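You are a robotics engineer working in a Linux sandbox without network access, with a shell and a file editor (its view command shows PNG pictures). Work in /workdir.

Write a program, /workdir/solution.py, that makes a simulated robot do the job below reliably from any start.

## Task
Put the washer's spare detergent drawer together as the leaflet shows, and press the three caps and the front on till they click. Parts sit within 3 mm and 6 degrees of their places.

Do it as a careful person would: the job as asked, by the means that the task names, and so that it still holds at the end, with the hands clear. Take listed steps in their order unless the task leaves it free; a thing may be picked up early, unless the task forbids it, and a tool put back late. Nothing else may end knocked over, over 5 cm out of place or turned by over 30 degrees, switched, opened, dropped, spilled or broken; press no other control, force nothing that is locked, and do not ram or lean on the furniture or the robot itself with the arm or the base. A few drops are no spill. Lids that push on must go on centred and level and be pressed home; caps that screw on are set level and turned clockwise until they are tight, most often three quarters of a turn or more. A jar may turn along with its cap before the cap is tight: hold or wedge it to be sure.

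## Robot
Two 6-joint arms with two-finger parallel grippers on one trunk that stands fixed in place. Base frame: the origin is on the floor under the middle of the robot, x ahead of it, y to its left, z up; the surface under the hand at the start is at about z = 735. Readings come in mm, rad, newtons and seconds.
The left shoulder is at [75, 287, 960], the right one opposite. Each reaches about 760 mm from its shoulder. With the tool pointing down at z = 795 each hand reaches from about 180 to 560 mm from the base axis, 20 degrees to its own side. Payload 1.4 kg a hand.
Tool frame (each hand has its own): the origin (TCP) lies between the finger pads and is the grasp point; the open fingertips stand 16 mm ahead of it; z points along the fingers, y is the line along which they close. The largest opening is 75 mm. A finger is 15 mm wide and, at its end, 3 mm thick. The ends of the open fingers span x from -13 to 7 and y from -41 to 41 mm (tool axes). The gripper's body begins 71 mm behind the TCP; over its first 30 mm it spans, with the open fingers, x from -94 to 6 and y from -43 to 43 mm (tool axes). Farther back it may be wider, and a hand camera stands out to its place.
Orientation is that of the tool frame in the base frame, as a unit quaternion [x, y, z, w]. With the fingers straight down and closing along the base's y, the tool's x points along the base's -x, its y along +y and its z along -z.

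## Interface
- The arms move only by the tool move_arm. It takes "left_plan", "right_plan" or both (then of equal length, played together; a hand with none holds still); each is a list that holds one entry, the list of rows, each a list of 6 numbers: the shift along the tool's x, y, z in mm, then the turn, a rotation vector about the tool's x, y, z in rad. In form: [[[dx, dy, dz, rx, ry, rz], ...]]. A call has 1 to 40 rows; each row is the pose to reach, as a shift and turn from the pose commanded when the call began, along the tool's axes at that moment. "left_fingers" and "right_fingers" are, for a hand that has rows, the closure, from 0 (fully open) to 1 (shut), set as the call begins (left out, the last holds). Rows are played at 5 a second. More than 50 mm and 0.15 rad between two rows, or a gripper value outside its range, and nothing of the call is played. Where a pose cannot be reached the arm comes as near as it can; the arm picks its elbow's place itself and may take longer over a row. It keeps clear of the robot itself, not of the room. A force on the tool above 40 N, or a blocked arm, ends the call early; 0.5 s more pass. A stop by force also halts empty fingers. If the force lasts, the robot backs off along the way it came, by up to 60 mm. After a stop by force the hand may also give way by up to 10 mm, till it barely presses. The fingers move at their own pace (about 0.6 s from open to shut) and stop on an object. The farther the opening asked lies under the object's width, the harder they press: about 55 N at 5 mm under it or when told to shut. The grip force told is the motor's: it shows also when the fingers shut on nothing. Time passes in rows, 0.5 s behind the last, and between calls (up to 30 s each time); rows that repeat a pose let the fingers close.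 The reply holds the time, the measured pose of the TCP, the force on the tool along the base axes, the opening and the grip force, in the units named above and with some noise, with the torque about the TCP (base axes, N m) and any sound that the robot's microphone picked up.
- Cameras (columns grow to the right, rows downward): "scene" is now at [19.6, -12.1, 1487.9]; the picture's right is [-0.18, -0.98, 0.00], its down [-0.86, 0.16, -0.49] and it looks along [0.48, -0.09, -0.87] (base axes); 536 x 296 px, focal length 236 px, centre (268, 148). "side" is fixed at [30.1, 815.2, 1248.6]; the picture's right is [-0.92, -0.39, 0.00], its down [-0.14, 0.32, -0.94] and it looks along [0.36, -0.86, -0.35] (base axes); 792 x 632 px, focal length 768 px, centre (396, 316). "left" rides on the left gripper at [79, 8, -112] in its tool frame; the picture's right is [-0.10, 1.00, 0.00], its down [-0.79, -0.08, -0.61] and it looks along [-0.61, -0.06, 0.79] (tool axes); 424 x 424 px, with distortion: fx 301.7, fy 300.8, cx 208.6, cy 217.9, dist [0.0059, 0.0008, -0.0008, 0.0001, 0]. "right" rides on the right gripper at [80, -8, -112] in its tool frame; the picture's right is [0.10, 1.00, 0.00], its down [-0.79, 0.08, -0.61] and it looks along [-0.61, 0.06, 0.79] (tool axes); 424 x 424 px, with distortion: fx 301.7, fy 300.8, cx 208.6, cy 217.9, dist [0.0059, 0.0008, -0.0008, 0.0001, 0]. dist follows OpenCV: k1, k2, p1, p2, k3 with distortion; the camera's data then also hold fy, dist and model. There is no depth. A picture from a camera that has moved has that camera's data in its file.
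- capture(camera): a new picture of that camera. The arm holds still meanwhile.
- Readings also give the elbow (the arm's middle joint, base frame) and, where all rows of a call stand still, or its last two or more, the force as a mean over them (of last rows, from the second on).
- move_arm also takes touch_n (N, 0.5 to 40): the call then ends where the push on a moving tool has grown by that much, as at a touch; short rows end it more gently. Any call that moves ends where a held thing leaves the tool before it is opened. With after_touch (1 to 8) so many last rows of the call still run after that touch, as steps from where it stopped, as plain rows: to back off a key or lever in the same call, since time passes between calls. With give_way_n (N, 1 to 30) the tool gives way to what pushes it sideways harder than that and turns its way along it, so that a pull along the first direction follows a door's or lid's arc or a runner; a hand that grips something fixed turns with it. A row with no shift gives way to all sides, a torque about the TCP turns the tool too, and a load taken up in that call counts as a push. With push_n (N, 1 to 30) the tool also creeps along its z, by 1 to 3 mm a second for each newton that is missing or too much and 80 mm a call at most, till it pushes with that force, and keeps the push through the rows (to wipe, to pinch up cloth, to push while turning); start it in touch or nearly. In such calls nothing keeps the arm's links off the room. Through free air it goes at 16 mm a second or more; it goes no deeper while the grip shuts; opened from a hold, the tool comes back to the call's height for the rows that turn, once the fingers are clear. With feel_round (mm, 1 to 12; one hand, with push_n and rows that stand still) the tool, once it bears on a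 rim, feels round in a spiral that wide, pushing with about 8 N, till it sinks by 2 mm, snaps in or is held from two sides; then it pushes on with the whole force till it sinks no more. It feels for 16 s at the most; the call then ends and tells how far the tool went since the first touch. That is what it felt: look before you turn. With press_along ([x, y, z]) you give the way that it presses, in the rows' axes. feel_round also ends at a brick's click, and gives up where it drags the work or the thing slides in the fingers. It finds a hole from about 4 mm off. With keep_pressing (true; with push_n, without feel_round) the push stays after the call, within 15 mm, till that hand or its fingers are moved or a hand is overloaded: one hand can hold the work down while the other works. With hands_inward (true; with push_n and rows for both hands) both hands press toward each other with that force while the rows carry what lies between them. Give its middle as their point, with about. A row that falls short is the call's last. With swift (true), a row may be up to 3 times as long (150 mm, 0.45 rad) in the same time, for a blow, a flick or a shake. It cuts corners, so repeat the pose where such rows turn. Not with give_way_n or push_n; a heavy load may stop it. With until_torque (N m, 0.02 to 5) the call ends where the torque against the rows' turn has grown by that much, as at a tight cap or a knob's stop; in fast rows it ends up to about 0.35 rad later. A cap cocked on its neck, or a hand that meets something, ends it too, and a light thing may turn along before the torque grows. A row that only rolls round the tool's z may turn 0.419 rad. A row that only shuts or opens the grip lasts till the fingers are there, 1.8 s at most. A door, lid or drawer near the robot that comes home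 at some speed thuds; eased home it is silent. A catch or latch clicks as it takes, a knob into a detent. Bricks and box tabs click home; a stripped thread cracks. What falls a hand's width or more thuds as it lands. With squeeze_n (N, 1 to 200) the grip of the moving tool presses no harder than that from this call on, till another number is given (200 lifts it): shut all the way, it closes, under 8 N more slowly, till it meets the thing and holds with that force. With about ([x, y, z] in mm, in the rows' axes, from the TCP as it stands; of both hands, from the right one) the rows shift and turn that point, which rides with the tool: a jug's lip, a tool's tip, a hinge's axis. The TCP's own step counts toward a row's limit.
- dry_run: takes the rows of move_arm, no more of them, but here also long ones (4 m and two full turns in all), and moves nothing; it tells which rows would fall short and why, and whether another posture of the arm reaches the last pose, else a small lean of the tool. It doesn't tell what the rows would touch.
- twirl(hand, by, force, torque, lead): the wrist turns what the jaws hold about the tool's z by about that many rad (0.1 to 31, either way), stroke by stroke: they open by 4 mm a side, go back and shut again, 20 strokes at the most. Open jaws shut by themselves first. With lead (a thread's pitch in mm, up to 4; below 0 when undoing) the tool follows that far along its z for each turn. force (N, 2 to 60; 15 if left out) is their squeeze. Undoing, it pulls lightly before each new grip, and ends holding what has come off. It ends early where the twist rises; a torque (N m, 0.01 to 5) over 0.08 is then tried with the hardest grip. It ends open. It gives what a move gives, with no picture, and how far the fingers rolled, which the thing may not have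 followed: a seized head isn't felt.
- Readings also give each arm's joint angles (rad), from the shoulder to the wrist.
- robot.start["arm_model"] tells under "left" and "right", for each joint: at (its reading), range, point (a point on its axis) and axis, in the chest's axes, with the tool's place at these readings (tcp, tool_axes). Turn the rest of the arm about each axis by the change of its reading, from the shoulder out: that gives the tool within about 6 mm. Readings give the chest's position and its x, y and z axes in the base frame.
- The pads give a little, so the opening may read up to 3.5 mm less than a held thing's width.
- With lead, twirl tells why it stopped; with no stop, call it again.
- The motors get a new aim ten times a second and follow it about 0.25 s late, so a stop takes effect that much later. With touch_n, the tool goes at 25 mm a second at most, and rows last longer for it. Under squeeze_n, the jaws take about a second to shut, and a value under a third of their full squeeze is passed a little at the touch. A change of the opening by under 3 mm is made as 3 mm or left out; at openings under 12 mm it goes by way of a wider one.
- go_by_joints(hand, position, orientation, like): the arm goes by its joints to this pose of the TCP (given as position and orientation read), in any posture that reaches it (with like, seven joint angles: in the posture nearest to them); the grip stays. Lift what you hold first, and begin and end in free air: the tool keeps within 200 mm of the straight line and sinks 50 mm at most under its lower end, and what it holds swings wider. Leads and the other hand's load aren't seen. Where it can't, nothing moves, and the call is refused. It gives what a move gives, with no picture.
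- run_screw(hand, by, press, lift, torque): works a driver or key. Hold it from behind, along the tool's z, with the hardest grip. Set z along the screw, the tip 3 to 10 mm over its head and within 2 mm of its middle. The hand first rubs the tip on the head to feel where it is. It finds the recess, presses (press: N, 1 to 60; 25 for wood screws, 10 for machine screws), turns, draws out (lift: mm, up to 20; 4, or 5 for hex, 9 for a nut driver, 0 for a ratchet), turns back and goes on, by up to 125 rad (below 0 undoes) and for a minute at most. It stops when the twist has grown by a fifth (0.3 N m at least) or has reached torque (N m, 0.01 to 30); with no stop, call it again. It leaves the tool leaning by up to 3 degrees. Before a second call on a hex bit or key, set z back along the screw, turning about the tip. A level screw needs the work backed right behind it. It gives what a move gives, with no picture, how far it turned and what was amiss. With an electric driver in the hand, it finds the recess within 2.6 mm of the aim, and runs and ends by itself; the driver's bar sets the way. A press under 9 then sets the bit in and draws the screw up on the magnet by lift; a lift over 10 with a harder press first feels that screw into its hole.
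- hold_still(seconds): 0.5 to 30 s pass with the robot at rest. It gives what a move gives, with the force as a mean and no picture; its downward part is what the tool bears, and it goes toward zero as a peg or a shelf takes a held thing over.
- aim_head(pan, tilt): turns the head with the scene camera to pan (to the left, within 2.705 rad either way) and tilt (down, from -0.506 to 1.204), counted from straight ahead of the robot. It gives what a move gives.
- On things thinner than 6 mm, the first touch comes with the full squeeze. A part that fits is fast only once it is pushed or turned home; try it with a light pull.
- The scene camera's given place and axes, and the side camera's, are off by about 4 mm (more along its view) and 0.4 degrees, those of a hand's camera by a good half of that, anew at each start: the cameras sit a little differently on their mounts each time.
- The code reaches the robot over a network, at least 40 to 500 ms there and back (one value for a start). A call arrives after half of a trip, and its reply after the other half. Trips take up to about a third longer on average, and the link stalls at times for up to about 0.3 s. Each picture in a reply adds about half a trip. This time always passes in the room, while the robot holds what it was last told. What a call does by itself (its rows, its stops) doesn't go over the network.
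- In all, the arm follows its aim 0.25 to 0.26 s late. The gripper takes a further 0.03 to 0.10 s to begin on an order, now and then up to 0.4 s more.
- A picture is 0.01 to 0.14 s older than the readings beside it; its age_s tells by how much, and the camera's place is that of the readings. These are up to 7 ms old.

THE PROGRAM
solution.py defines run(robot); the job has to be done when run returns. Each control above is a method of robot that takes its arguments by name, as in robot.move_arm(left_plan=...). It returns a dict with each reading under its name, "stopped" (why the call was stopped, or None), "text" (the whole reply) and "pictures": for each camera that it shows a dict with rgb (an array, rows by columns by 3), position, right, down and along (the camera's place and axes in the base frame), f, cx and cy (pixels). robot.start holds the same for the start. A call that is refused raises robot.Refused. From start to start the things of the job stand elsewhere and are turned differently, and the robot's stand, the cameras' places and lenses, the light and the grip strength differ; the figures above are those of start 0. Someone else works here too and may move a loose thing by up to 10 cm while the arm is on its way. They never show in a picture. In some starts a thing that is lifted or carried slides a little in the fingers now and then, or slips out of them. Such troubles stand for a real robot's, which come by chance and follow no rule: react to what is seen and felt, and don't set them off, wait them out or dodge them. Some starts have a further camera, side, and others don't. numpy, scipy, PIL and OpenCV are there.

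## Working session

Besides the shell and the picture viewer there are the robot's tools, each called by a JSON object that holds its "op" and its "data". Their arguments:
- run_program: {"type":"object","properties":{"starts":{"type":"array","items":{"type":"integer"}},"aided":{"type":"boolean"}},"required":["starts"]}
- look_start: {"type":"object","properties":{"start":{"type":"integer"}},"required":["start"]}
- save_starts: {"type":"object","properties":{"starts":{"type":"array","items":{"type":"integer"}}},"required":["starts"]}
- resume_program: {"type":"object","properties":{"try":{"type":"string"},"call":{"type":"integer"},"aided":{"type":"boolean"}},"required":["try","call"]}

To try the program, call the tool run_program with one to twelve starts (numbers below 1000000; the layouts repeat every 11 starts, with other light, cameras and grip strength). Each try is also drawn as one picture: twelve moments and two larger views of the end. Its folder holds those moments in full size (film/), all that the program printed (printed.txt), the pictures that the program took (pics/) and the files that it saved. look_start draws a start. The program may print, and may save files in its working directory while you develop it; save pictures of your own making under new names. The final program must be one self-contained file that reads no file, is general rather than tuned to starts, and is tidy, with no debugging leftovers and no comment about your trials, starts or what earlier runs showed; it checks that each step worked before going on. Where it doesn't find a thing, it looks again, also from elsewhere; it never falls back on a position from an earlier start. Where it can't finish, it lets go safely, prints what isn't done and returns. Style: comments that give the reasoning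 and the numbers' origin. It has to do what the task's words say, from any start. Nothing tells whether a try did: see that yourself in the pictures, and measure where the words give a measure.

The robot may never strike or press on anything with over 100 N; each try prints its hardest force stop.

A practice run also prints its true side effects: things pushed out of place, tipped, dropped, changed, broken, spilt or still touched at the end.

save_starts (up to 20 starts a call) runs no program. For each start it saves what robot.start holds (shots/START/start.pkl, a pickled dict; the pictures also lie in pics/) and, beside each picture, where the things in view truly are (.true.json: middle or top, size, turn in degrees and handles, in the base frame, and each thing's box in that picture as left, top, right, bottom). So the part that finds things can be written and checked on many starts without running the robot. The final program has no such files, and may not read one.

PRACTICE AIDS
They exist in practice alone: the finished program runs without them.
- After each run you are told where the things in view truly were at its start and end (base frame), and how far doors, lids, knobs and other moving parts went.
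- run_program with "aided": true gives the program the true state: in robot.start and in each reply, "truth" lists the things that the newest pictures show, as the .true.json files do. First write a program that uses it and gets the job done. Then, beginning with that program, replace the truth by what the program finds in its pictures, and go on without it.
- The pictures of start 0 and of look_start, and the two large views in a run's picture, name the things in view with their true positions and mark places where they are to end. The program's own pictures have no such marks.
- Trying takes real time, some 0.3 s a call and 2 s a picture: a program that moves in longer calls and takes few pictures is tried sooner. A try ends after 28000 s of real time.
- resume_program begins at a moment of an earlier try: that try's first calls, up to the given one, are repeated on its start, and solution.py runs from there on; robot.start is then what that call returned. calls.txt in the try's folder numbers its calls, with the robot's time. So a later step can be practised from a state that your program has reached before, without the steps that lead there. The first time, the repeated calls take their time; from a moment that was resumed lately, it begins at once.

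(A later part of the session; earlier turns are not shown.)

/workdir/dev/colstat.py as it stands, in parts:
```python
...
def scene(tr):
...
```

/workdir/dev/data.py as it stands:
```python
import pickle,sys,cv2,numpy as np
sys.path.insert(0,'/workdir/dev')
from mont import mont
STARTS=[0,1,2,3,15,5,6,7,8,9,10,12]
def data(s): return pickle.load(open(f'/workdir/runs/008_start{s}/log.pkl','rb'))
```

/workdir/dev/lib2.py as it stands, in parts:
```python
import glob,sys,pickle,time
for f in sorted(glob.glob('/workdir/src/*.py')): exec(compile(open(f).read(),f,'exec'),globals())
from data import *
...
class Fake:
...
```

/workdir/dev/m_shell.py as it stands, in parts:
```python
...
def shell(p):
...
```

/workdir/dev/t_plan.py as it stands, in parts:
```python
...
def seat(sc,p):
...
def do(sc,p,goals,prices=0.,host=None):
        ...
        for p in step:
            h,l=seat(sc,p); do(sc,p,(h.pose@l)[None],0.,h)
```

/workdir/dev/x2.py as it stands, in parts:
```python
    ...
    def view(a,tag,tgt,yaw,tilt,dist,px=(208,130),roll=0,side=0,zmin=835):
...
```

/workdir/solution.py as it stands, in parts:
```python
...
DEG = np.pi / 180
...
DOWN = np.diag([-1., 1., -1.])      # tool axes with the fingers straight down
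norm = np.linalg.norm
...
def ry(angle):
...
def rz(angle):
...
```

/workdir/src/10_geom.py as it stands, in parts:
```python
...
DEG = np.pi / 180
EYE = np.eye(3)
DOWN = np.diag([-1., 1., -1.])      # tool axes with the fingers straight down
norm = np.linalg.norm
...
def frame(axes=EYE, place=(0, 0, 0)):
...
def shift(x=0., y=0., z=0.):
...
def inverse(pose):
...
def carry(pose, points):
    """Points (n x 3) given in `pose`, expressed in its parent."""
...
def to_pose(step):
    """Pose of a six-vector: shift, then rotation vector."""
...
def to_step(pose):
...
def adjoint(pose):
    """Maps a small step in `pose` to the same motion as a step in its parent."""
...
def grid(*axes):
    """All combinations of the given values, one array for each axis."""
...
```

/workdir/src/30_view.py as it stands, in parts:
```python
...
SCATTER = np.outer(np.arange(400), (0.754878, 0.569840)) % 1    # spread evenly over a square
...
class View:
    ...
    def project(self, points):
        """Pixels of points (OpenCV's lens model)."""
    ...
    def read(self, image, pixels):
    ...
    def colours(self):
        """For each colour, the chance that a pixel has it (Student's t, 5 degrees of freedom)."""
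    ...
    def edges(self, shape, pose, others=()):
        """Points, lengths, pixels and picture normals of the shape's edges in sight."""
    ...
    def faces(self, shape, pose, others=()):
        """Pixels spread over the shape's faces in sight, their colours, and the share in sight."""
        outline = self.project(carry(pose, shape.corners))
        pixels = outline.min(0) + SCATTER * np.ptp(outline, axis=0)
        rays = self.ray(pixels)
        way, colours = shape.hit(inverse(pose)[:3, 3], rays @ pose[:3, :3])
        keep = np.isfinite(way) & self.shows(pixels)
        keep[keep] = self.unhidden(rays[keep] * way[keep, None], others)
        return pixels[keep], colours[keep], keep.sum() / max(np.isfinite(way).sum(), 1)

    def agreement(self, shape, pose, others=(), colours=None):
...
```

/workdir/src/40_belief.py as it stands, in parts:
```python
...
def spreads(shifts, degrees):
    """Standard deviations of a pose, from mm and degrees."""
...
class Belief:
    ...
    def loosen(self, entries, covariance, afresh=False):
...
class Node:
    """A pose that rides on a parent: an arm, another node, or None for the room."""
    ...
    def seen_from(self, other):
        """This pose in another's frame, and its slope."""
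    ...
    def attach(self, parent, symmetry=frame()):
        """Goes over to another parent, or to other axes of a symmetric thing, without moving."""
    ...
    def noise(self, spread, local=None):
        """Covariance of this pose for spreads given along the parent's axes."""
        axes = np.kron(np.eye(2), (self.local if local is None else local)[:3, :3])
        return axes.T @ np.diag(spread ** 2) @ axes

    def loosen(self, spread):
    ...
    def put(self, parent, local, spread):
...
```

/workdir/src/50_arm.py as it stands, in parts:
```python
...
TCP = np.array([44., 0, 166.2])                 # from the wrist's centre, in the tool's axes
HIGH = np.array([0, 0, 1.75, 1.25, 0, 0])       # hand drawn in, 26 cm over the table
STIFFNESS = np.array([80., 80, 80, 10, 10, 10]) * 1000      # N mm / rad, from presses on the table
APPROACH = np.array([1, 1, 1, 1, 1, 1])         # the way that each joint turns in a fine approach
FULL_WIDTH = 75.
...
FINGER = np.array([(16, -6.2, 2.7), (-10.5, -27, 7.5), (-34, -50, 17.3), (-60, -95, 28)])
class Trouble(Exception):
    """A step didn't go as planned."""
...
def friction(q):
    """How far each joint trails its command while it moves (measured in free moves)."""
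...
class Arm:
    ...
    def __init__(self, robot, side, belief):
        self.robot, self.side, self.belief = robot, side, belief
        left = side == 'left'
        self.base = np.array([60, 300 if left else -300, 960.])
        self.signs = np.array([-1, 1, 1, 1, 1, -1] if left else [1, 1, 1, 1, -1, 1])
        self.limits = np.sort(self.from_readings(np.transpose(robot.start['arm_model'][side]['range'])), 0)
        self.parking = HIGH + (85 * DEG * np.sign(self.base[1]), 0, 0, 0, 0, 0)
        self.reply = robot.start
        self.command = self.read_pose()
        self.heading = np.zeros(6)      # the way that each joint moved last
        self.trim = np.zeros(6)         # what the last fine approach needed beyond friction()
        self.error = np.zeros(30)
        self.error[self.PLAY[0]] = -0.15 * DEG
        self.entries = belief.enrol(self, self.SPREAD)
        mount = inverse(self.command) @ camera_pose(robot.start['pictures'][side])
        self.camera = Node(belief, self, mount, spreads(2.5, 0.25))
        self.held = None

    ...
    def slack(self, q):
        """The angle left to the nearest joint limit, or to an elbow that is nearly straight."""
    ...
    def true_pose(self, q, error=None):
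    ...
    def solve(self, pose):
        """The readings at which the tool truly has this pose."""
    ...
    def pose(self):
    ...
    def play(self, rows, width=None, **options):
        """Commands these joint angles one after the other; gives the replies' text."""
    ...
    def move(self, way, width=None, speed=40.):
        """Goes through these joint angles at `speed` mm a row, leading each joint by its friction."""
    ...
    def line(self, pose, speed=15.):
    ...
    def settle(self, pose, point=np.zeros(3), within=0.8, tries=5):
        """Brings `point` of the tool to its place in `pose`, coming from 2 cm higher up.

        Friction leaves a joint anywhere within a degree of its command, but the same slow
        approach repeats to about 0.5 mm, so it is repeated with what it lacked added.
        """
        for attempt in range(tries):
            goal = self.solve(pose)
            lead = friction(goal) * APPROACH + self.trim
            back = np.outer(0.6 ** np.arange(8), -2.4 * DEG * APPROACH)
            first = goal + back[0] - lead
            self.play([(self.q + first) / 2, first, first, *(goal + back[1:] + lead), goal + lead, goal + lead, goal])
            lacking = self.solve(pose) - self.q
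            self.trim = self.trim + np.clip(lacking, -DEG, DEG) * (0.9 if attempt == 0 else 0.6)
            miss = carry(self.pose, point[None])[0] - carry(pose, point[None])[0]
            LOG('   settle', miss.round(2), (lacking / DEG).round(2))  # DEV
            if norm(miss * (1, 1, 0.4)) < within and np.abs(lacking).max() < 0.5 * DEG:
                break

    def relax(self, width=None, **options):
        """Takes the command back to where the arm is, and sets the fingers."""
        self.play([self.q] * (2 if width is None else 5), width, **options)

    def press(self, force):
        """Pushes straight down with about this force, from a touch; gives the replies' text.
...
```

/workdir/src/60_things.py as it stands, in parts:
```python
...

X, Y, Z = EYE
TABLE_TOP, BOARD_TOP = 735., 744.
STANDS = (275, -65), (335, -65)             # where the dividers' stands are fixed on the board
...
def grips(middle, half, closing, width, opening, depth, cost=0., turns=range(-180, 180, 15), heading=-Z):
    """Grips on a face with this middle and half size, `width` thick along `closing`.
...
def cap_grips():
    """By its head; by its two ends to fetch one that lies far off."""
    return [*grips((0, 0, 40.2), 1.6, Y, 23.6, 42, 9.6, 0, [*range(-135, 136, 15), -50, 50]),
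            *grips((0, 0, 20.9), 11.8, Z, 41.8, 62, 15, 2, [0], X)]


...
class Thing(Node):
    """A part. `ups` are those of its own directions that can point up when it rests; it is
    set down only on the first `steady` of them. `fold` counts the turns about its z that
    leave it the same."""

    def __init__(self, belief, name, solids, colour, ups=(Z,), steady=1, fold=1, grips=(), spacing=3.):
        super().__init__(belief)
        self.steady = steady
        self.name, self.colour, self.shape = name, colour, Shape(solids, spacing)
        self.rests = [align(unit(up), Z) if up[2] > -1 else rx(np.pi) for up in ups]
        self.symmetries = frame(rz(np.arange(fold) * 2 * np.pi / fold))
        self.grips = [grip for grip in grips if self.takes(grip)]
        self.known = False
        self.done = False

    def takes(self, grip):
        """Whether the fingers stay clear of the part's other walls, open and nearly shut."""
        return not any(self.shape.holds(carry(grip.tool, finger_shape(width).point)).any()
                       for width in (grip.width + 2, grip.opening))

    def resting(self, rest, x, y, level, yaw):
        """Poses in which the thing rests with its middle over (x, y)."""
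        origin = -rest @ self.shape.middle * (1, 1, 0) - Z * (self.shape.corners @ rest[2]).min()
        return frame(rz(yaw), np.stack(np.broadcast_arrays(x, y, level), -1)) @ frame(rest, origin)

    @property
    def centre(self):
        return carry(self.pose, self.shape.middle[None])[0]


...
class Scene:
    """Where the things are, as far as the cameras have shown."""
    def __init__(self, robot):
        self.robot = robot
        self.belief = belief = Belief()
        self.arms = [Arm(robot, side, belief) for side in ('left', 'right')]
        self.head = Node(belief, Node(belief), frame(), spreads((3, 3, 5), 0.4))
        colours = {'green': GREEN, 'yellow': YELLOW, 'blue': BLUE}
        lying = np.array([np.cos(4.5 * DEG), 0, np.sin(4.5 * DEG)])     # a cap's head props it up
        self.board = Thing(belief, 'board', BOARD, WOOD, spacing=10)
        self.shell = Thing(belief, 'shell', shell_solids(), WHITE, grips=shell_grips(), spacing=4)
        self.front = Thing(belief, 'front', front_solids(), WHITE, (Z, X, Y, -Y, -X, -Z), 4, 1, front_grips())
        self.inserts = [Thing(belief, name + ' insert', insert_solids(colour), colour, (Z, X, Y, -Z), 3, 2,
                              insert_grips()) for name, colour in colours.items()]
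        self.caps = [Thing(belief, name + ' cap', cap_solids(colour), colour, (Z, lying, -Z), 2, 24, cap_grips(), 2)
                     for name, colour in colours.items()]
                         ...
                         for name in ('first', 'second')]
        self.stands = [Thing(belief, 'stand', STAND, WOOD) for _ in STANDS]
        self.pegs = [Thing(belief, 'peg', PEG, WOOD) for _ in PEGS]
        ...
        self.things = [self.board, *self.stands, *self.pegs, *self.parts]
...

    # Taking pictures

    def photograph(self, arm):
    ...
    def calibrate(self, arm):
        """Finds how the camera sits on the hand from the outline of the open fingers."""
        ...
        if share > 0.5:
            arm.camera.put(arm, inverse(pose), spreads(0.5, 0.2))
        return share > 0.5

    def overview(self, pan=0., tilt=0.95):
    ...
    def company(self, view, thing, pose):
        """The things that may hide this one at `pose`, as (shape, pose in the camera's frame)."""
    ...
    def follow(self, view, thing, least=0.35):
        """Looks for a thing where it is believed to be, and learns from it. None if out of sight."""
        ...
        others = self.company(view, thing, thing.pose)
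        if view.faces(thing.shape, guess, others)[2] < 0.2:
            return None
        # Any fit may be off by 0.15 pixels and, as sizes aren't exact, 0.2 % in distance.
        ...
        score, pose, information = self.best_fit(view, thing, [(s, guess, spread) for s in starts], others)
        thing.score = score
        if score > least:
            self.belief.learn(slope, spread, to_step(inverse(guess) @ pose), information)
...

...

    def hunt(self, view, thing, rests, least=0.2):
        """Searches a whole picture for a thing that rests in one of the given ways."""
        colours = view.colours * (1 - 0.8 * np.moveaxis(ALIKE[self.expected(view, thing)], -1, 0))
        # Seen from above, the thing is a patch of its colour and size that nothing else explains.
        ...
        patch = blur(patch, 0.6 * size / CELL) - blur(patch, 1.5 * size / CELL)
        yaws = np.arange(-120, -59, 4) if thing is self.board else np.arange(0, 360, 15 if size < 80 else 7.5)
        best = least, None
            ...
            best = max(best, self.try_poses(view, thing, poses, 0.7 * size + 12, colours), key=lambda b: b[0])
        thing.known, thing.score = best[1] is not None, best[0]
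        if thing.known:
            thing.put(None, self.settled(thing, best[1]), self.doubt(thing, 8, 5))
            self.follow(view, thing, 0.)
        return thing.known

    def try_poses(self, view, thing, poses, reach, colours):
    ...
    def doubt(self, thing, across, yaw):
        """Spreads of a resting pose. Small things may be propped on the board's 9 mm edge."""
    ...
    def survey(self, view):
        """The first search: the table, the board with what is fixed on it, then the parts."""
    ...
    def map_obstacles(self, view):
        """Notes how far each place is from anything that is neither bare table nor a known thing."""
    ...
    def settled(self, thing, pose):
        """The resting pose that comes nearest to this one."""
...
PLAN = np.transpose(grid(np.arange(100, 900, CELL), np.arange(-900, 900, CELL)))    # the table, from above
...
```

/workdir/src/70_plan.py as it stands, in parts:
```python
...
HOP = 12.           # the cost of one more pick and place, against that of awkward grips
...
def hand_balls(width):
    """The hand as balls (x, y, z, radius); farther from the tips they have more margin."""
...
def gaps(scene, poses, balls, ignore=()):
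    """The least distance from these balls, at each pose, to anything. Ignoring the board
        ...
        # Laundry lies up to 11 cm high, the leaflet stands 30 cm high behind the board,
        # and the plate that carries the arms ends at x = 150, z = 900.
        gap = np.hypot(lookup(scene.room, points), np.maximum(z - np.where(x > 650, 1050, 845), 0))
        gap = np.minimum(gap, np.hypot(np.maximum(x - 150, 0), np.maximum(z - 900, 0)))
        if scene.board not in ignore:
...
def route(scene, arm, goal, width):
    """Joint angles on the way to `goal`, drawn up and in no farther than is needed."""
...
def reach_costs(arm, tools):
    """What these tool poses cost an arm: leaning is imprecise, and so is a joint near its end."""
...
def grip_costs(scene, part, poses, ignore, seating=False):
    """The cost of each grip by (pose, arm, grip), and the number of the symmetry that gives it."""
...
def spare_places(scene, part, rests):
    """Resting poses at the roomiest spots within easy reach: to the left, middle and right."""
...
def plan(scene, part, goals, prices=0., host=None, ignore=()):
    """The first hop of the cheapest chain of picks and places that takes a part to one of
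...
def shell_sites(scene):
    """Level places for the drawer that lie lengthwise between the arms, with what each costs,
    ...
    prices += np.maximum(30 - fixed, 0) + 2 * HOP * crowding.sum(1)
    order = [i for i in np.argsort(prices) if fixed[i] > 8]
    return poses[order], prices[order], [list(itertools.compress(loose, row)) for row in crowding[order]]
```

```bash
cd /workdir/dev; export OMP_NUM_THREADS=1
cat > t.py <<'E'
from lib2 import *
r=Fake(0); sc=Scene(r); sc.survey(sc.overview())
p=sc.dividers[0]; a=sc.arms[1]
for g in p.grips:
  if g.cost==0:
    T=p.pose@g.tool; q=a.solve(T); b=hand_balls(g.opening)
    print((q/DEG).round(),reach_costs(a,T[None]),[(t.name,gaps(sc,T[None],b,[x for x in sc.things if x is not t]).round(1)) for t in sc.things if t is not p and gaps(sc,T[None],b,[x for x in sc.things if x is not t])<8])
r=Fake(5); sc=Scene(r); sc.survey(sc.overview())
p=sc.caps[2]; a=sc.arms[0]; print(p.pose, [t for t in r.tr if 'blue s' in t['name']], sc.pegs[2].pose[:3,3])
E
python3 t.py
```

```text
[ -1.  86.  14. 125.  -7. 173.] [inf] []
[  0.  92.  14. 119.  -6.  -6.] [inf] [('yellow cap', array([-6.7]))]
[ -2.  57.  65.  88.  -5. 171.] [inf] []
[ -0.  87.  14. 108.  -4.  -8.] [inf] [('yellow cap', array([6.6]))]
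[ -3.  41.  91.  63.  -3. 169.] [inf] []
[-1. 63. 55. 77. -2. -9.] [inf] []
[ -4.  30. 111.  39.  -0. 167.] [inf] []
[ -2.  46.  83.  51.  -0. -10.] [0.] []
[ -6.  22. 129.  14.   4. 166.] [inf] []
[ -3.  33. 105.  28.   3. -11.] [0.36] []
[ -8.  21. 144. -14.   8. 165.] [inf] []
[ -5.  24. 124.   3.   7. -11.] [1.44] []
[-10.  30. 155. -49.  13. 166.] [inf] []
[ -7.  20. 140. -24.  11. -11.] [3.24] []
[[ -0.06   0.21   0.98 559.99]
 [ -0.01  -0.98   0.21 530.28]
 [  1.    -0.     0.06 752.67]
 [  0.     0.     0.     1.  ]] [{'name': 'blue siphon cap', 'centre': [572.0, 533.0, 755.0], 'size': [24.0, 24.0, 42.0], 'yaw': -170.0, 'tilt': 86, 'foot_top_z': [741.0, 768.0]}] [581.16 554.76 744.25]
```

```bash
cd /workdir; export OMP_NUM_THREADS=1
python3 - <<'E'
p='src/60_things.py'; s=open(p).read()
s=s.replace('''    """By its head; by its two ends to fetch one that lies far off."""
    return [*grips((0, 0, 40.2), 1.6, Y, 23.6, 42, 9.6, 0, [*range(-135, 136, 15), -50, 50]),
''','''    """By its head; by its tube or its two ends to fetch one that lies awkwardly."""
    return [*grips((0, 0, 40.2), 1.6, Y, 23.6, 42, 9.6, 0, [*range(-135, 136, 15), -50, 50]),
            *grips((0, 0, 12), 8.75, Y, 17.5, 34, 14, 2, [*range(-135, -44, 15), *range(45, 136, 15)]),
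''')
s=s.replace("""        self.known = False
        self.done = False

    def takes""","""        self.known = False      # whether it has been found
        self.sharp = False      # whether a hand camera has seen how it lies
        self.done = False
        self.host = self.seat = self.entry = None

    def belongs(self, host, seat, entry):
        \"\"\"Its pose in `host` when it is home, and how far above that it first meets the host.\"\"\"
        self.host, self.seat, self.entry = host, shift(*seat), entry

    def takes""")
s=s.replace("""        self.stands = [Thing(""","""        for divider, x in zip(self.dividers, SLOTS):
            divider.belongs(self.shell, (x, -30.25, FLOOR), 32)
        for insert, cap in zip(self.inserts, self.caps):
            insert.belongs(self.shell, (POCKETS[insert.colour], 30.75, 3.35), 31.65)
            cap.belongs(insert, (0, 0, 5.5), 33.3)
        self.front.belongs(self.shell, (122.55, 0, 0.5), 34.5)
        self.stands = [Thing(""")
s=s.replace('''        if view.faces(thing.shape, guess, others)[2] < 0.2:
''','''        if not view.faces(thing.shape, guess, others)[2]:
''')
s=s.replace('''    def hunt(self, view, thing, rests, least=0.2):
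        """Searches a whole picture for a thing that rests in one of the given ways."""
''','''    def hunt(self, view, thing, rests, least=0.2, within=np.inf):
        """Searches a picture, up to `within` mm from where it was, for a thing that rests in
        one of the given ways."""
''')
s=s.replace("""        yaws = np.arange(-120, -59, 4)""","""        patch.flat[norm(PLAN - thing.centre[:2], axis=1) > within] = 0
        yaws = np.arange(-120, -59, 4)""")
s=s.replace("""        thing.known, thing.score = best[1] is not None, best[0]
        if thing.known:
            thing.put(None, self.settled(thing, best[1]), self.doubt(thing, 8, 5))
            self.follow(view, thing, 0.)
        return thing.known
""","""        LOG('      hunt', thing.name, round(best[0], 2), best[1] is not None)  # DEV
        if best[1] is None:
            return False
        thing.put(None, self.settled(thing, best[1]), self.doubt(thing, 8, 5))
        thing.known, thing.sharp = True, view.camera is not self.head
        self.follow(view, thing, 0.)
        return True
""")
s=s.replace("""        thing.score = score
""","""        FOLLOWED(self, view, thing, score, guess, pose)  # DEV
""")
open(p,'w').write(s)

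p='src/30_view.py'; s=open(p).read()
s=s.replace('''        """Pixels spread over the shape's faces in sight, their colours, and the share in sight."""
        outline = self.project(carry(pose, shape.corners))
        pixels = outline.min(0) + SCATTER * np.ptp(outline, axis=0)
''','''        """Pixels spread over the shape's faces in sight, their colours, and whether enough of
        it shows for a fit: a fifth, or 5000 pixels."""
        outline = self.project(carry(pose, shape.corners))
        framed = np.clip(outline, 0, self.size)
        pixels = framed.min(0) + SCATTER * np.ptp(framed, axis=0)
''')
s=s.replace('''        return pixels[keep], colours[keep], keep.sum() / max(np.isfinite(way).sum(), 1)
''','''        area = keep.mean() * np.ptp(framed, axis=0).prod()
        return pixels[keep], colours[keep], area > min(5000, 0.2 * np.isfinite(way).mean() * np.ptp(outline, axis=0).prod())
''')
open(p,'w').write(s)

p='src/40_belief.py'; s=open(p).read()
s=s.replace('''        """Covariance of this pose for spreads given along the parent's axes."""
        axes = np.kron(np.eye(2), (self.local if local is None else local)[:3, :3])
        return axes.T @ np.diag(spread ** 2) @ axes
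''','''        """Covariance of this pose for spreads given along the parent's axes. What rides on an
        arm pivots about the TCP, anything else about its own origin."""
        local = self.local if local is None else local
        change = adjoint(inverse(local if isinstance(self.parent, Arm) else frame(local[:3, :3])))
        return change @ np.diag(spread ** 2) @ change.T
''')
open(p,'w').write(s)

p='src/50_arm.py'; s=open(p).read()
s=s.replace("APPROACH = np.array([1, 1, 1, 1, 1, 1])         # the way that each joint turns in a fine approach",
 "APPROACH = np.array([0.5, 1, 0.6, -1.5, 0.5, 0.5])      # how the joints turn in a fine approach: about straight down")
s=s.replace("""            lead = friction(goal) * APPROACH + self.trim
            back = np.outer(0.6 ** np.arange(8), -2.4 * DEG * APPROACH)
""","""            lead = friction(goal) * np.sign(APPROACH) + self.trim
            back = np.outer(0.6 ** np.arange(8), -2.4 * DEG * APPROACH)
""")
s=s.replace("self.camera = Node(belief, self, mount, spreads(2.5, 0.25))","self.camera = Node(belief, self, mount, spreads(2.5, 0.25))")
s=s.replace("arm.camera.put(arm, inverse(pose), spreads(0.5, 0.2))","arm.camera.put(arm, inverse(pose), spreads(0.5, 0.2))")
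open(p,'w').write(s)

p='src/70_plan.py'; s=open(p).read()
s=s.replace("plate that carries the arms ends at x = 150, z = 900.","plate that carries the arms ends at x = 135, z = 895.")
s=s.replace("np.hypot(np.maximum(x - 150, 0), np.maximum(z - 900, 0))","np.hypot(np.maximum(x - 135, 0), np.maximum(z - 895, 0))")
s=s.replace("""    order = [i for i in np.argsort(prices) if fixed[i] > 8]
    return poses[order], prices[order], [list(itertools.compress(loose, row)) for row in crowding[order]]
""","""    order = np.array([i for i in np.argsort(prices) if fixed[i] > 8][:80], int)
    poses, prices, crowding = poses[order], prices[order], crowding[order]
    for part in (*scene.dividers, *scene.inserts, scene.front):
        # A divider can't stand on the table, so its first grip has to serve for its slot too.
        start = grip_costs(scene, part, part.pose[None], (part, scene.shell))[0]
        start = np.minimum(start, 200 if part in scene.dividers else HOP)
        seating = grip_costs(scene, part, poses @ part.seat, scene.parts, True)[0]
        prices += np.minimum((start + seating).min((1, 2)), 200)
    order = np.argsort(prices)
    return poses[order], prices[order], [list(itertools.compress(loose, row)) for row in crowding[order]]


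def vantages(scene, point, distance, width=FULL_WIDTH, leans=(0, 15, 30, 45), ignore=()):
    \"\"\"Ways to point a hand at a place from this far off, as (cost, arm, joint angles).\"\"\"
    found = []
    roll, lean = grid(np.arange(0, 360, 30) * DEG, np.array(leans) * DEG)
    for arm in scene.arms:
        bearing = np.arctan2(*(point - arm.base)[1::-1])
        tools = frame(rz(bearing) @ ry(-lean) @ DOWN @ rz(roll), point) @ shift(z=-distance)
        q = arm.solve(tools)
        fit = (arm.slack(q) > 5 * DEG) & (gaps(scene, tools, hand_balls(width), ignore) > 10)
        costs = (lean / (25 * DEG)) ** 2 + np.maximum(15 - arm.slack(q) / DEG, 0) / 4
        found += [(cost, arm, angles) for cost, angles in zip(costs[fit], q[fit])]
    return sorted(found, key=lambda entry: entry[0])
""")
open(p,'w').write(s)

p='dev/t_plan.py'; s=open(p).read()
s=s.replace("h,l=seat(sc,p); do(sc,p,(h.pose@l)[None],0.,h)","do(sc,p,(p.host.pose@p.seat)[None],0.,p.host)")
open(p,'w').write(s)
p='dev/lib2.py'; s=open(p).read()
s=s.replace("for f in sorted(glob","LOG=REPLY=FOLLOWED=SEEN=lambda *a,**k:None\nfor f in sorted(glob")
open(p,'w').write(s)
E
cd dev; (python3 t_plan.py 0 > o0.txt 2>&1 &); python3 t_plan.py 1 > o1.txt 2>&1; sleep 8; cat o0.txt o1.txt | grep -E "shell|->|divider|FAIL|Error|front" | cut -c1-150
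```

```text
0 shell [447. -33.] -81 sites 52 [260.   0. 735.] 90 26.0 [] 1.0s
    shell r c3 w3 l15>15 0.2s
      -> [260.   0. 735.] 90
    first divider r c2 w3 l0>0 0.1s
    second divider r c2 w3 l0>0 0.1s
    front r c58 w53 l45>45 @324,-470 0.3s ; r c37 w27 l15>15 @303,-486 0.3s ; r c22 w27 l45>45 @296,-460 0.3s ; r c2 w27 l0>0 0.1s
2 shell [454. 235.] -12 sites 80 [300.   0. 735.] 90 51.1 [] 1.8s
    shell l c3 w3 l0>0 0.2s
      -> [320.   0. 735.] -90
    first divider r c10 w3 l15>15 0.1s
    second divider r c4 w3 l0>0 0.1s
    front l c60 w53 l16>15 @362,413 0.3s ; l c43 w53 l45>45 @366,403 0.3s ; l c22 w27 l45>45 @336,398 0.3s ; l c2 w27 l0>0 0.1s
15 shell [454. -10.] -91 sites 80 [290.   0. 735.] -90 20.6 [] 1.2s
    shell l c2 w3 l15>15 0.2s
      -> [290.   0. 735.] -90
    first divider r c2 w3 l0>0 0.1s
    second divider r c2 w3 l0>0 0.1s
    front r c2 w27 l1>0 0.1s
6 shell [547.   1.] 78 sites 80 [300.   0. 735.] -90 13.7 [] 1.1s
    shell r c8 w3 l30>30 0.2s
      -> [280.   0. 735.] 80
    first divider r c2 w3 l0>0 0.1s
    second divider r c2 w3 l0>0 0.1s
    front r c3 w27 l0>0 0.1s
8 shell [582.  42.] 74 sites 80 [300. -20. 735.] 70 20.4 [] 1.4s
    shell r c8 w3 l45>45 0.2s
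      -> [300. -20. 735.] 70
    first divider r c2 w3 l0>0 0.1s
    second divider r c2 w3 l0>0 0.1s
    front r c12 w27 l11>15 0.1s
1 shell [ 519. -126.] -90 sites 80 [300.   0. 735.] 90 36.3 [] 1.2s
    shell r c2 w3 l15>15 0.2s
      -> [300.   0. 735.] 90
    first divider r c2 w3 l0>0 0.1s
    second divider r c2 w3 l0>0 0.1s
    front r c51 w53 l45>45 @364,-310 0.3s ; r c30 w27 l45>45 @296,-460 0.3s ; r c10 w27 l15>15 0.1s
3 shell [456. -55.] -87 sites 80 [260.   0. 735.] 80 27.5 [] 1.2s
    shell r c2 w3 l0>0 0.2s
      -> [290. -60. 735.] -90
    first divider r c2 w3 l0>0 0.1s
    second divider r c2 w3 l0>0 0.1s
    front r c2 w27 l1>0 0.1s
5 shell [438. 243.] -38 sites 80 [300.   0. 735.] 90 35.8 [] 1.8s
    shell l c3 w3 l0>0 0.2s
      -> [310.   0. 735.] -100
    first divider r c10 w3 l15>15 0.1s
    second divider r c4 w3 l0>0 0.1s
    front l c43 w53 l45>45 @366,403 0.3s ; l c22 w27 l45>45 @336,398 0.3s ; l c2 w27 l0>0 0.1s
7 shell [504. 153.] -9 sites 80 [300.   0. 735.] 90 39.6 [] 1.3s
    shell l c2 w3 l0>0 0.2s
      -> [300.   0. 735.] -90
    first divider r c4 w3 l0>0 0.1s
    second divider r c2 w3 l0>0 0.1s
    front r c16 w27 l24>30 @363,-298 0.3s ; r c2 w27 l0>0 0.1s
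9 shell [584.  41.] 5 sites 80 [300. -40. 735.] -90 15.6 [] 1.6s
    shell l c4 w3 l30>30 0.2s
      -> [300. -40. 735.] -90
    first divider r c2 w3 l0>0 0.1s
    second divider r c2 w3 l0>0 0.1s
    front r c58 w53 l18>15 @362,-413 0.3s ; r c42 w53 l45>45 @361,-416 0.3s ; r c22 w27 l45>45 @343,-400 0.3s ; r c2 w27 l0>0 0.1s
```

```bash
cd /workdir; export OMP_NUM_THREADS=1
cat > src/80_job.py <<'E'


# ----------------------------------------------------------------- the job

SQUEEZE = 25        # N; plenty for parts of under 200 g, and gentle on thin plastic


class Job:
    def __init__(self, robot):
        self.scene = Scene(robot)
        self.arms = self.scene.arms

    # Moving about

    def park(self, arm):
        if np.abs(arm.q - arm.parking).max() > 5 * DEG:
            arm.move(route(self.scene, arm, arm.parking, arm.width))

    def travel(self, arm, goal, width=None):
        """Only one arm at a time is over the table, so the two can't meet."""
        for other in self.arms:
            if other is not arm:
                self.park(other)
        arm.move(route(self.scene, arm, goal, max(width or 0, arm.width)), width)

    def approach(self, arm, tool, within=1.5):
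        """A straight move, repeated once for what friction left of it."""
        arm.line(tool)
        if norm(arm.pose[:3, 3] - tool[:3, 3]) > within:
            arm.line(tool)
        LOG('   approach', (to_step(inverse(tool) @ arm.pose) / spreads(1, 1)).round(1))  # DEV

    def lower(self, arm, tool, spare):
        """Goes straight down to `tool` and up to `spare` mm beyond, till something bears the hand.

        The arm gives about 0.6 N for each mm that it falls short, so 4 mm are a light touch.
        """
        for depth in np.arange(0, spare + 1, 4):
            goal = shift(z=-depth) @ tool
            arm.line(goal, 8)
            short = arm.pose[2, 3] - goal[2, 3]
            LOG('   lower', depth, round(short, 1))  # DEV
            if short > 3.5:
                break
        arm.relax()
        return short > 3.5

    # Looking

    def look(self, arm, *things):
        """Takes a picture and finds these things in it; tells whether all were found."""
        scene, view, found = self.scene, self.scene.photograph(arm), []
        for thing in things:
            if thing is arm.held:
                thing.loosen(spreads((0.7, 0.05, 0.7), (0.1, 1.5, 0.1)))        # it may have slid
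            if thing.parent is None and not thing.sharp and thing is not scene.shell:
                seen = self.search(view, thing)
            else:
                seen = scene.follow(view, thing)
                if seen is False:
                    seen = self.recheck(view, thing)
            thing.sharp = bool(seen)
            found.append(seen)
        SEEN(scene, view)  # DEV
        return all(found)

    def search(self, view, thing, within=130):
        """The head camera can't tell how a small thing lies, so all its usual rests are tried."""
        usual = thing.rests[:1 if thing in self.scene.inserts else 2]
        return (self.scene.hunt(view, thing, usual, 0.4, within)
                or self.scene.hunt(view, thing, thing.rests, 0.3, within))

    def recheck(self, view, thing):
        """A second look for a thing that isn't quite where it should be."""
        before = self.scene.belief.covariance.copy()
        if isinstance(thing.parent, Arm):
            thing.loosen(spreads((4, 0.5, 4), (1, 10, 1)))
        else:
            thing.loosen(self.scene.doubt(thing, 6, 5))
        if self.scene.follow(view, thing):
            return True
        self.scene.belief.covariance = before
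        return thing.parent is None and self.search(view, thing)

    def inspect(self, thing, *others, arms=None, distance=110, tries=3):
        """Looks at a thing from above, and again from other sides if it doesn't show."""
        tried = []
        for _ in range(tries):
            ways = [(cost + norm(q - arm.q) / 2 + 10 * sum(norm(q - old) < 1 for old in tried), arm, q)
                    for cost, arm, q in vantages(self.scene, thing.centre, distance + 2 * thing.shape.half[2] / 2)
                    if arm in (arms or self.arms)]
            if not ways:
                return False
            _, arm, q = min(ways, key=lambda way: way[0])
            tried.append(q)
            self.travel(arm, q, FULL_WIDTH)
            if self.look(arm, *others, thing) or thing.sharp:
                return True
        return False

    def review(self):
        """Checks with the head camera that nothing has been moved, and finds what has."""
        scene = self.scene
        for arm in self.arms:
            self.park(arm)
        view = scene.overview()
        for part in scene.parts:
            if part.parent is None and not (part.known and scene.follow(view, part, 0.2) is not False):
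                part.known = self.search(view, part, np.inf) or scene.hunt(view, part, part.rests[:2])
        scene.map_obstacles(view)
        SEEN(scene, view)  # DEV

    def begin(self):
        scene = self.scene
        for arm in self.arms:
            arm.move([HIGH + (arm.q[0], 0, 0, 0, 0, 0)], FULL_WIDTH)
            scene.calibrate(arm)
            arm.move([arm.parking])
        view = scene.overview()
        scene.survey(view)
        SEEN(scene, view)  # DEV
        for arm in self.arms:
            self.inspect(scene.shell, arms=[arm], distance=150)

    # Picking and placing

    def pick(self, part, aim):
        """Takes a part with the grip that `aim()` plans for it, and lifts it."""
        hop = aim()
        if not part.sharp and not self.inspect(part, arms=[hop.arm] if np.isfinite(hop.cost) else None):
            raise Trouble(f'the {part.name} is not to be seen')
        for attempt in range(5):
            hop = aim()
            if not np.isfinite(hop.cost):
                raise Trouble(f'the {part.name} can\'t be gripped')
            arm, grip = hop.arm, hop.grip
            hover = part.pose @ hop.symmetry @ grip.tool @ shift(z=-HOVER)
            LOG('  hop', part.name, arm.side, round(hop.cost, 1), grip.width, 'lean', round(np.arccos(-hover[2, 2]) / DEG), 'last', hop.last, hop.end[:3, 3].round())  # DEV
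            if attempt and norm(to_step(inverse(hover) @ arm.pose) / spreads(20, 12)) < 1:
                break
            self.travel(arm, arm.solve(hover), grip.opening)
            if not self.look(arm, part):
                raise Trouble(f'the {part.name} is not where it was')
        else:
            raise Trouble(f'the {part.name} doesn\'t keep still')
        part.attach(part.parent, hop.symmetry)
        arm.move([arm.solve(part.pose @ grip.tool @ shift(z=-26))], grip.opening, 15)
        self.look(arm, part)
        self.approach(arm, part.pose @ grip.tool)
        arm.relax(0, squeeze_n=SQUEEZE)
        LOG('   gripped', arm.width, grip.width)  # DEV
        # The fingers centre the part and square it up; it keeps its place between them.
        part.attach(arm)
        offset = to_step(part.local @ grip.tool) * (1, 0, 1, 0, 1, 0)
        part.put(arm, to_pose(offset) @ inverse(grip.tool), spreads((1.2, 0.3, 1.2), (1, 2, 1)))
        arm.held = part
        if abs(arm.width - grip.width + 1.5) > 4:
            raise Trouble(f'the {part.name} isn\'t between the fingers')
        arm.line(shift(z=HOVER) @ arm.pose)
        if not self.look(arm, part):
            raise Trouble(f'the {part.name} didn\'t come along')
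        return hop

    def release(self, arm, width, parent=None):
        part, arm.held = arm.held, None
        part.attach(parent)
        arm.relax(width)
        arm.line(arm.pose @ shift(z=-HOVER))
        return part

    def set_down(self, hop):
        arm, part = hop.arm, hop.arm.held
        self.travel(arm, arm.solve(shift(z=HOVER) @ hop.end @ inverse(part.local)))
        if not self.look(arm, part):
            raise Trouble(f'the {part.name} has slipped')
        arm.line(shift(z=10) @ hop.end @ inverse(part.local))
        self.lower(arm, shift(z=-2) @ hop.end @ inverse(part.local), 16)
        LOG('   set down', (to_step(inverse(hop.end) @ part.pose) / spreads(1, 1)).round(1))  # DEV
        self.release(arm, hop.grip.opening)
        part.put(None, self.scene.settled(part, part.pose), spreads((3, 3, 0.4), (0.3, 0.3, 3)))
        self.look(arm, part)

    def convey(self, part, aim):
        """Hop by hop till the last one, which is returned with the part in the hand."""
        for _ in range(6):
            hop = self.pick(part, aim)
            if hop.last:
                return hop
            self.set_down(hop)
        raise Trouble(f'the {part.name} won\'t come nearer')

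    def set_aside(self, part):
        scene = self.scene
        rests = [max(part.rests[:part.steady], key=lambda rest: rest[2] @ part.pose[2, :3])]
        self.set_down(self.convey(part, lambda: plan(scene, part, spare_places(scene, part, rests))))

    def bring_shell(self):
        scene = self.scene
        sites, prices, crowds = shell_sites(scene)
        scene.site = sites[0][:2, 3]
        for part in crowds[0]:
            self.set_aside(part)
        free = [set(crowd) <= set(crowds[0]) for crowd in crowds]
        self.set_down(self.convey(scene.shell, lambda: plan(scene, scene.shell, sites[free], prices[free] - prices[0])))
        scene.site = scene.shell.pose[:2, 3]
        scene.shell.done = True

    # Fitting

    def seat_plan(self, part):
        return plan(self.scene, part, (part.host.pose @ part.seat)[None], host=part.host)

    def fit_in(self, hop):
        """Lowers the held part into its seat, which leaves it under 1 mm of play a side."""
        scene, arm, part = self.scene, hop.arm, hop.arm.held
        host = part.host
        hosts = dict.fromkeys((scene.shell, host))
        seat = min(part.seat @ part.symmetries, key=lambda s: norm((host.pose @ s - hop.end)[:3, :3]))

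        def tool(height):
            return host.pose @ seat @ shift(z=height) @ inverse(part.local)

        def offset():
            return to_step(inverse(seat) @ part.seen_from(host)[0])

        self.travel(arm, arm.solve(tool(part.entry + 22)))
        if not self.look(arm, part, *hosts):
            raise Trouble(f'the {part.name} or its seat is not to be seen')
        for attempt in range(8):
            for _ in range(4):
                arm.settle(tool(part.entry + 3), part.local[:3, 3])
                if not self.look(arm, part, *hosts):
                    raise Trouble(f'the {part.name} or its seat is not to be seen')
                miss = offset()
                LOG('   offset', (miss / spreads(1, 1) - (0, 0, part.entry, 0, 0, 0)).round(2))  # DEV
                if np.abs(miss[:2]).max() < 0.5:
                    break
            arm.descend(miss[2] - part.entry + 9)
            miss = offset()
            LOG('   went', (miss / spreads(1, 1) - (0, 0, part.entry, 0, 0, 0)).round(2))  # DEV
            if miss[2] < part.entry - 5.5:
                break
            self.look(arm, part, *hosts)  # DEV
            LOG('   stuck', (offset() / spreads(1, 1) - (0, 0, part.entry, 0, 0, 0)).round(2))  # DEV
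        else:
            raise Trouble(f'the {part.name} won\'t go in')
        self.lower(arm, tool(4 if part in scene.inserts else 0), 0)
        LOG('   lowered', (offset() / spreads(1, 1)).round(2))  # DEV
        self.release(arm, min(hop.grip.width + 9, FULL_WIDTH), host)
        part.attach(host, inverse(seat) @ part.seat)
        part.put(host, part.seat, spreads((0.8, 0.8, 4), (2, 2, 1.5)))
        scene.shell.loosen(scene.doubt(scene.shell, 1.5, 0.7) * (1, 1, 0, 0, 0, 1))
        self.look(arm, *hosts, part)
        LOG('   rests', (to_step(inverse(part.seat) @ part.local) / spreads(1, 1)).round(2))  # DEV
        return arm

    def press_home(self, part, spot):
        """Presses on `spot` of a part with the shut fingertips, harder each time, till it clicks."""
        scene = self.scene
        point = carry(part.pose, np.array([spot]))[0]
        ways = vantages(scene, point, FINGER[0, 0] + 22, 0, (0,))
        _, arm, q = min(ways, key=lambda way: way[0] + norm(way[2] - way[1].q))
        self.travel(arm, q, 0)
        axes = arm.true_pose(q)[:3, :3]
        self.look(arm, *dict.fromkeys((scene.shell, part.host, part)))

        def tool(height):
            return frame(axes, carry(part.pose, np.array([spot]))[0] + Z * (height + FINGER[0, 0]))

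        for force in 12, 20, 28, 36:
            arm.settle(tool(4), Z * FINGER[0, 0], 1.5)
            arm.descend(7)
            LOG('   touch', (to_step(inverse(tool(0)) @ arm.pose) / spreads(1, 1)).round(1))  # DEV
            text = arm.press(force)
            LOG('   pressed', force, (to_step(inverse(tool(0)) @ arm.pose) / spreads(1, 1)).round(1), text)  # DEV
            if 'click' in text:
                break
        arm.line(shift(z=HOVER) @ arm.pose)
        part.loosen(spreads((0.5, 0.5, 4), 1))
        scene.shell.loosen(scene.doubt(scene.shell, 1.5, 0.7) * (1, 1, 0, 0, 0, 1))
        self.look(arm, *dict.fromkeys((scene.shell, part.host, part)))
        LOG('   rests', (to_step(inverse(part.seat) @ part.local) / spreads(1, 1)).round(2))  # DEV

    def install(self, part):
        scene = self.scene
        self.fit_in(self.convey(part, lambda: self.seat_plan(part)))
        if part in scene.caps:
            self.press_home(part, (0, 0, 41.8))
        if part is scene.front:
            self.press_home(part, (-4, 0, 53))
        part.done = True

    def recover(self):
        for arm in self.arms:
            arm.relax()
            if arm.held:
                part = arm.held
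                self.release(arm, min(arm.width + 16, FULL_WIDTH))
                part.known = part.sharp = False

    def work(self):
        scene = self.scene
        self.begin()
        for step in [scene.shell], scene.dividers, scene.inserts, scene.caps, [scene.front]:
            for attempt in range(len(step) + 2):
                left = [part for part in step if not part.done]
                if not left:
                    break
                try:
                    if step[0] is scene.shell:
                        self.bring_shell()
                    else:
                        self.review()
                        part = min(left, key=lambda p: self.seat_plan(p).cost)
                        LOG('PART', part.name)  # DEV
                        self.install(part)
                except Trouble as trouble:
                    print('Trouble:', trouble)
                    self.recover()
        for arm in self.arms:
            self.park(arm)


def run(robot):
    Job(robot).work()
E
python3 - <<'E'
p='/workdir/src/50_arm.py'; s=open(p).read()
s=s.replace('''    def relax(self''','''    def descend(self, depth):
        """Goes on from a fine approach, straight down, with the leads that served there."""
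        start, pose = self.q, self.pose
        goals = self.solve(frame(place=np.outer(np.arange(1, 6) / 5, -Z * depth)) @ pose) - self.solve(pose) + start
        lead = (friction(start) * np.sign(APPROACH) + self.trim) * (0, 1, 1, 1, 0, 0)
        self.play([start + lead, *(goals + lead), goals[-1] + lead, goals[-1]])

    def relax(self''')
s=s.replace("self.play([self.q] * (2 if width is None else 5), width, **options)","self.play([self.q] * (2 if width is None else 7), width, **options)")
open(p,'w').write(s)
p='/workdir/src/60_things.py'; s=open(p).read()
s=s.replace("X, Y, Z = EYE\n","")
open(p,'w').write(s)
p='/workdir/src/10_geom.py'; s=open(p).read()
s=s.replace("EYE = np.eye(3)\n","X, Y, Z = EYE = np.eye(3)\n")
open(p,'w').write(s)
E
cat > dev/header.py <<'E'

# ---- development hooks (not in the final program)
import pickle, time, os, traceback
np.set_printoptions(suppress=True, linewidth=220, precision=2)
class DEV: n = 0; clock = 0.; calls = 0; truth = None; file = None; save = True; scene = None; t0 = time.time()
def LOG(*a): print('%3d %4.0f' % (DEV.calls, DEV.clock), *a, flush=True)
def REPLY(arm):
    r = arm.reply
    odd = [l for l in r['text'].split('\n') if not l.split(':')[0].split('_')[0].split(' ')[0] in ('clock', 'left', 'right', 'chest', 'head', 'truth', '')]
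    if odd or r['stopped']: LOG('      TEXT', r['stopped'], ' | '.join(odd)[:300])
def FOLLOWED(sc, view, thing, score, guess, pose):
    if pose is None: LOG('      follow', thing.name, 'none'); return
    m = thing.shape.middle[None]
    LOG('      follow', thing.name, '%.2f' % score, 'jump %.1f %.1f' % (norm(carry(guess, m) - carry(pose, m)), norm(to_step(inverse(guess) @ pose)[3:]) / DEG))
def paint(sc, view, k=2):
    im = cv2.resize(view.image.clip(0, 255).astype(np.uint8)[..., ::-1], None, fx=k, fy=k, interpolation=cv2.INTER_CUBIC)
    for t in sc.things:
        if not t.known: continue
        P, l, px, n = view.edges(t.shape, inverse(view.camera.pose) @ t.pose, sc.company(view, t, t.pose))
        for p in px: cv2.circle(im, tuple(np.round(((p + 0.5) * k - 0.5) * 16).astype(int)), 9, (0, 0, 255) if t.colour != WOOD else (255, 0, 255), -1, cv2.LINE_AA, 4)
    return im
def SEEN(sc, view):
    DEV.scene, DEV.view = sc, view
    if DEV.save: cv2.imwrite('v%03d.jpg' % DEV.calls, paint(sc, view)[:620], [1, 80])
class Recorder:
    def __init__(s, robot):
        s.robot, s.Refused, s.start = robot, robot.Refused, robot.start
        s.f = open('rec.pkl', 'wb'); s.dump('start', {}, robot.start)
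    def dump(s, name, args, r):
        r = dict(r)
        if r.get('pictures'): r['pictures'] = {k: {**p, 'rgb': cv2.imencode('.png', p['rgb'])[1]} for k, p in r['pictures'].items() if k != 'side'}
        pickle.dump((name, args, r), s.f); s.f.flush()
    def __getattr__(s, name):
        def call(**args):
            try: r = getattr(s.robot, name)(**args)
            except s.Refused as e:
                s.dump(name, args, dict(refused=str(e))); LOG('REFUSED', name, e); raise
            DEV.calls += 1; DEV.clock = r.get('clock', DEV.clock); s.dump(name, args, r)
            return r
        return call
E
cat > dev/build.py <<'E'
import glob,sys,re
final='final' in sys.argv
parts=[open(f).read() for f in sorted(glob.glob('/workdir/src/*.py'))]
if final:
    s=''.join(l for l in ''.join(parts).splitlines(True) if not l.rstrip().endswith('# DEV'))
else:
    s=parts[0]+open('/workdir/dev/header.py').read()+''.join(parts[1:])
    s+='''

real_run = run
def run(robot):
    try: real_run(Recorder(robot))
    except Exception: traceback.print_exc(); print(traceback.format_exc())
    LOG('END cpu %.0f real %.0f' % (time.process_time(), time.time() - DEV.t0))
'''
    for a in sys.argv[1:]: s+=open(a).read()
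compile(s,'solution.py','exec'); open('/workdir/solution.py','w').write(s); print(len(s.splitlines()),'lines')
E
python3 - <<'E'
p='/workdir/dev/lib2.py'; s=open(p).read()
s=s.replace("LOG=REPLY=FOLLOWED=SEEN=lambda *a,**k:None\n","LOG=REPLY=FOLLOWED=SEEN=lambda *a,**k:None\n")
open(p,'w').write(s)
E
python3 dev/build.py; ls runs/007_start4 | head; head -c 1500 runs/007_start4/printed.txt
```

```text
1672 lines
calls.txt
film
film.png
log.pkl
pics
printed.txt
solution.py
z [320. -80. 770.] [323.2, -74.9, 779.9] [ 0.01 -1.32 -0.75  0.82  0.68 -0.38] [0.7, 0.4, 1.4] [0.04, 0.02, 0.05] None
z [320. -80. 760.] [323.5, -75.7, 768.7] [-0.1  -1.19 -0.56  0.63  0.68 -0.38] [0.2, -0.1, 1.6] [-0.01, 0.08, 0.02] None
z [320. -80. 750.] [323.2, -75.1, 757.6] [ 0.01 -1.05 -0.52  0.51  0.68 -0.32] [-0.1, 0.5, 0.8] [0.01, 0.09, 0.0] None
z [320. -80. 740.] [323.1, -75.1, 751.1] [ 0.01 -1.54 -0.68  1.21  0.68 -0.32] [0.8, -1.0, 10.0] [0.0, 0.03, 0.02] None
z [320. -80. 730.] [323.1, -75.1, 750.6] [ 0.01 -2.93 -0.81  2.73  0.68 -0.32] [-0.7, -0.3, 9.8] [-0.03, 0.08, 0.01] None
z [320. -80. 720.] [323.0, -74.7, 750.3] [ 0.07 -4.37 -0.86  4.33  0.68 -0.32] [-2.6, -2.3, 16.6] [-0.02, 0.02, 0.03] None
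z [320. -80. 710.] [323.3, -74.9, 749.8] [ 0.01 -5.67 -1.27  6.39  0.68 -0.32] [-1.6, -1.6, 22.6] [-0.03, 0.1, 0.03] None
z [320. -80. 700.] [323.4, -75.0, 749.1] [ 0.01 -6.73 -2.06  8.7   0.68 -0.32] [-2.4, -1.4, 28.4] [-0.07, 0.0, 0.0] None
z [320. -80. 690.] [322.0, -76.0, 746.0] [ 0.01 -7.48 -2.25 10.61  0.68 -0.32] [-3.0, -2.9, 31.8] [0.08, -0.1, 0.05] None
z [320. -80. 770.] [321.5, -75.1, 778.3] [ 0.3  -0.96 -0.74  1.03  0.5  -0.48] [-0.2, -0.3, 1.9] [-0.02, 0.05, 0.04] None
z [320. -80. 760.] [321.8, -74.4, 769.0] [ 0.3  -1.02 -0.85  1.09  0.5  -0.25] [0.3, 0.4, 2.9] [0.0, 0.02, 0.02] None
z [320. -80. 750.] [322.5, -74.6, 758.7] [ 0.3  -1.02 -0.87  1.11  0.5  -0.25] [1.2, -0.1, 2.5] [-0.01, 0.11, 0.01] None
z [320. -80. 740.] [321.8, -75.0, 750.4] [ 0.3  -1
```

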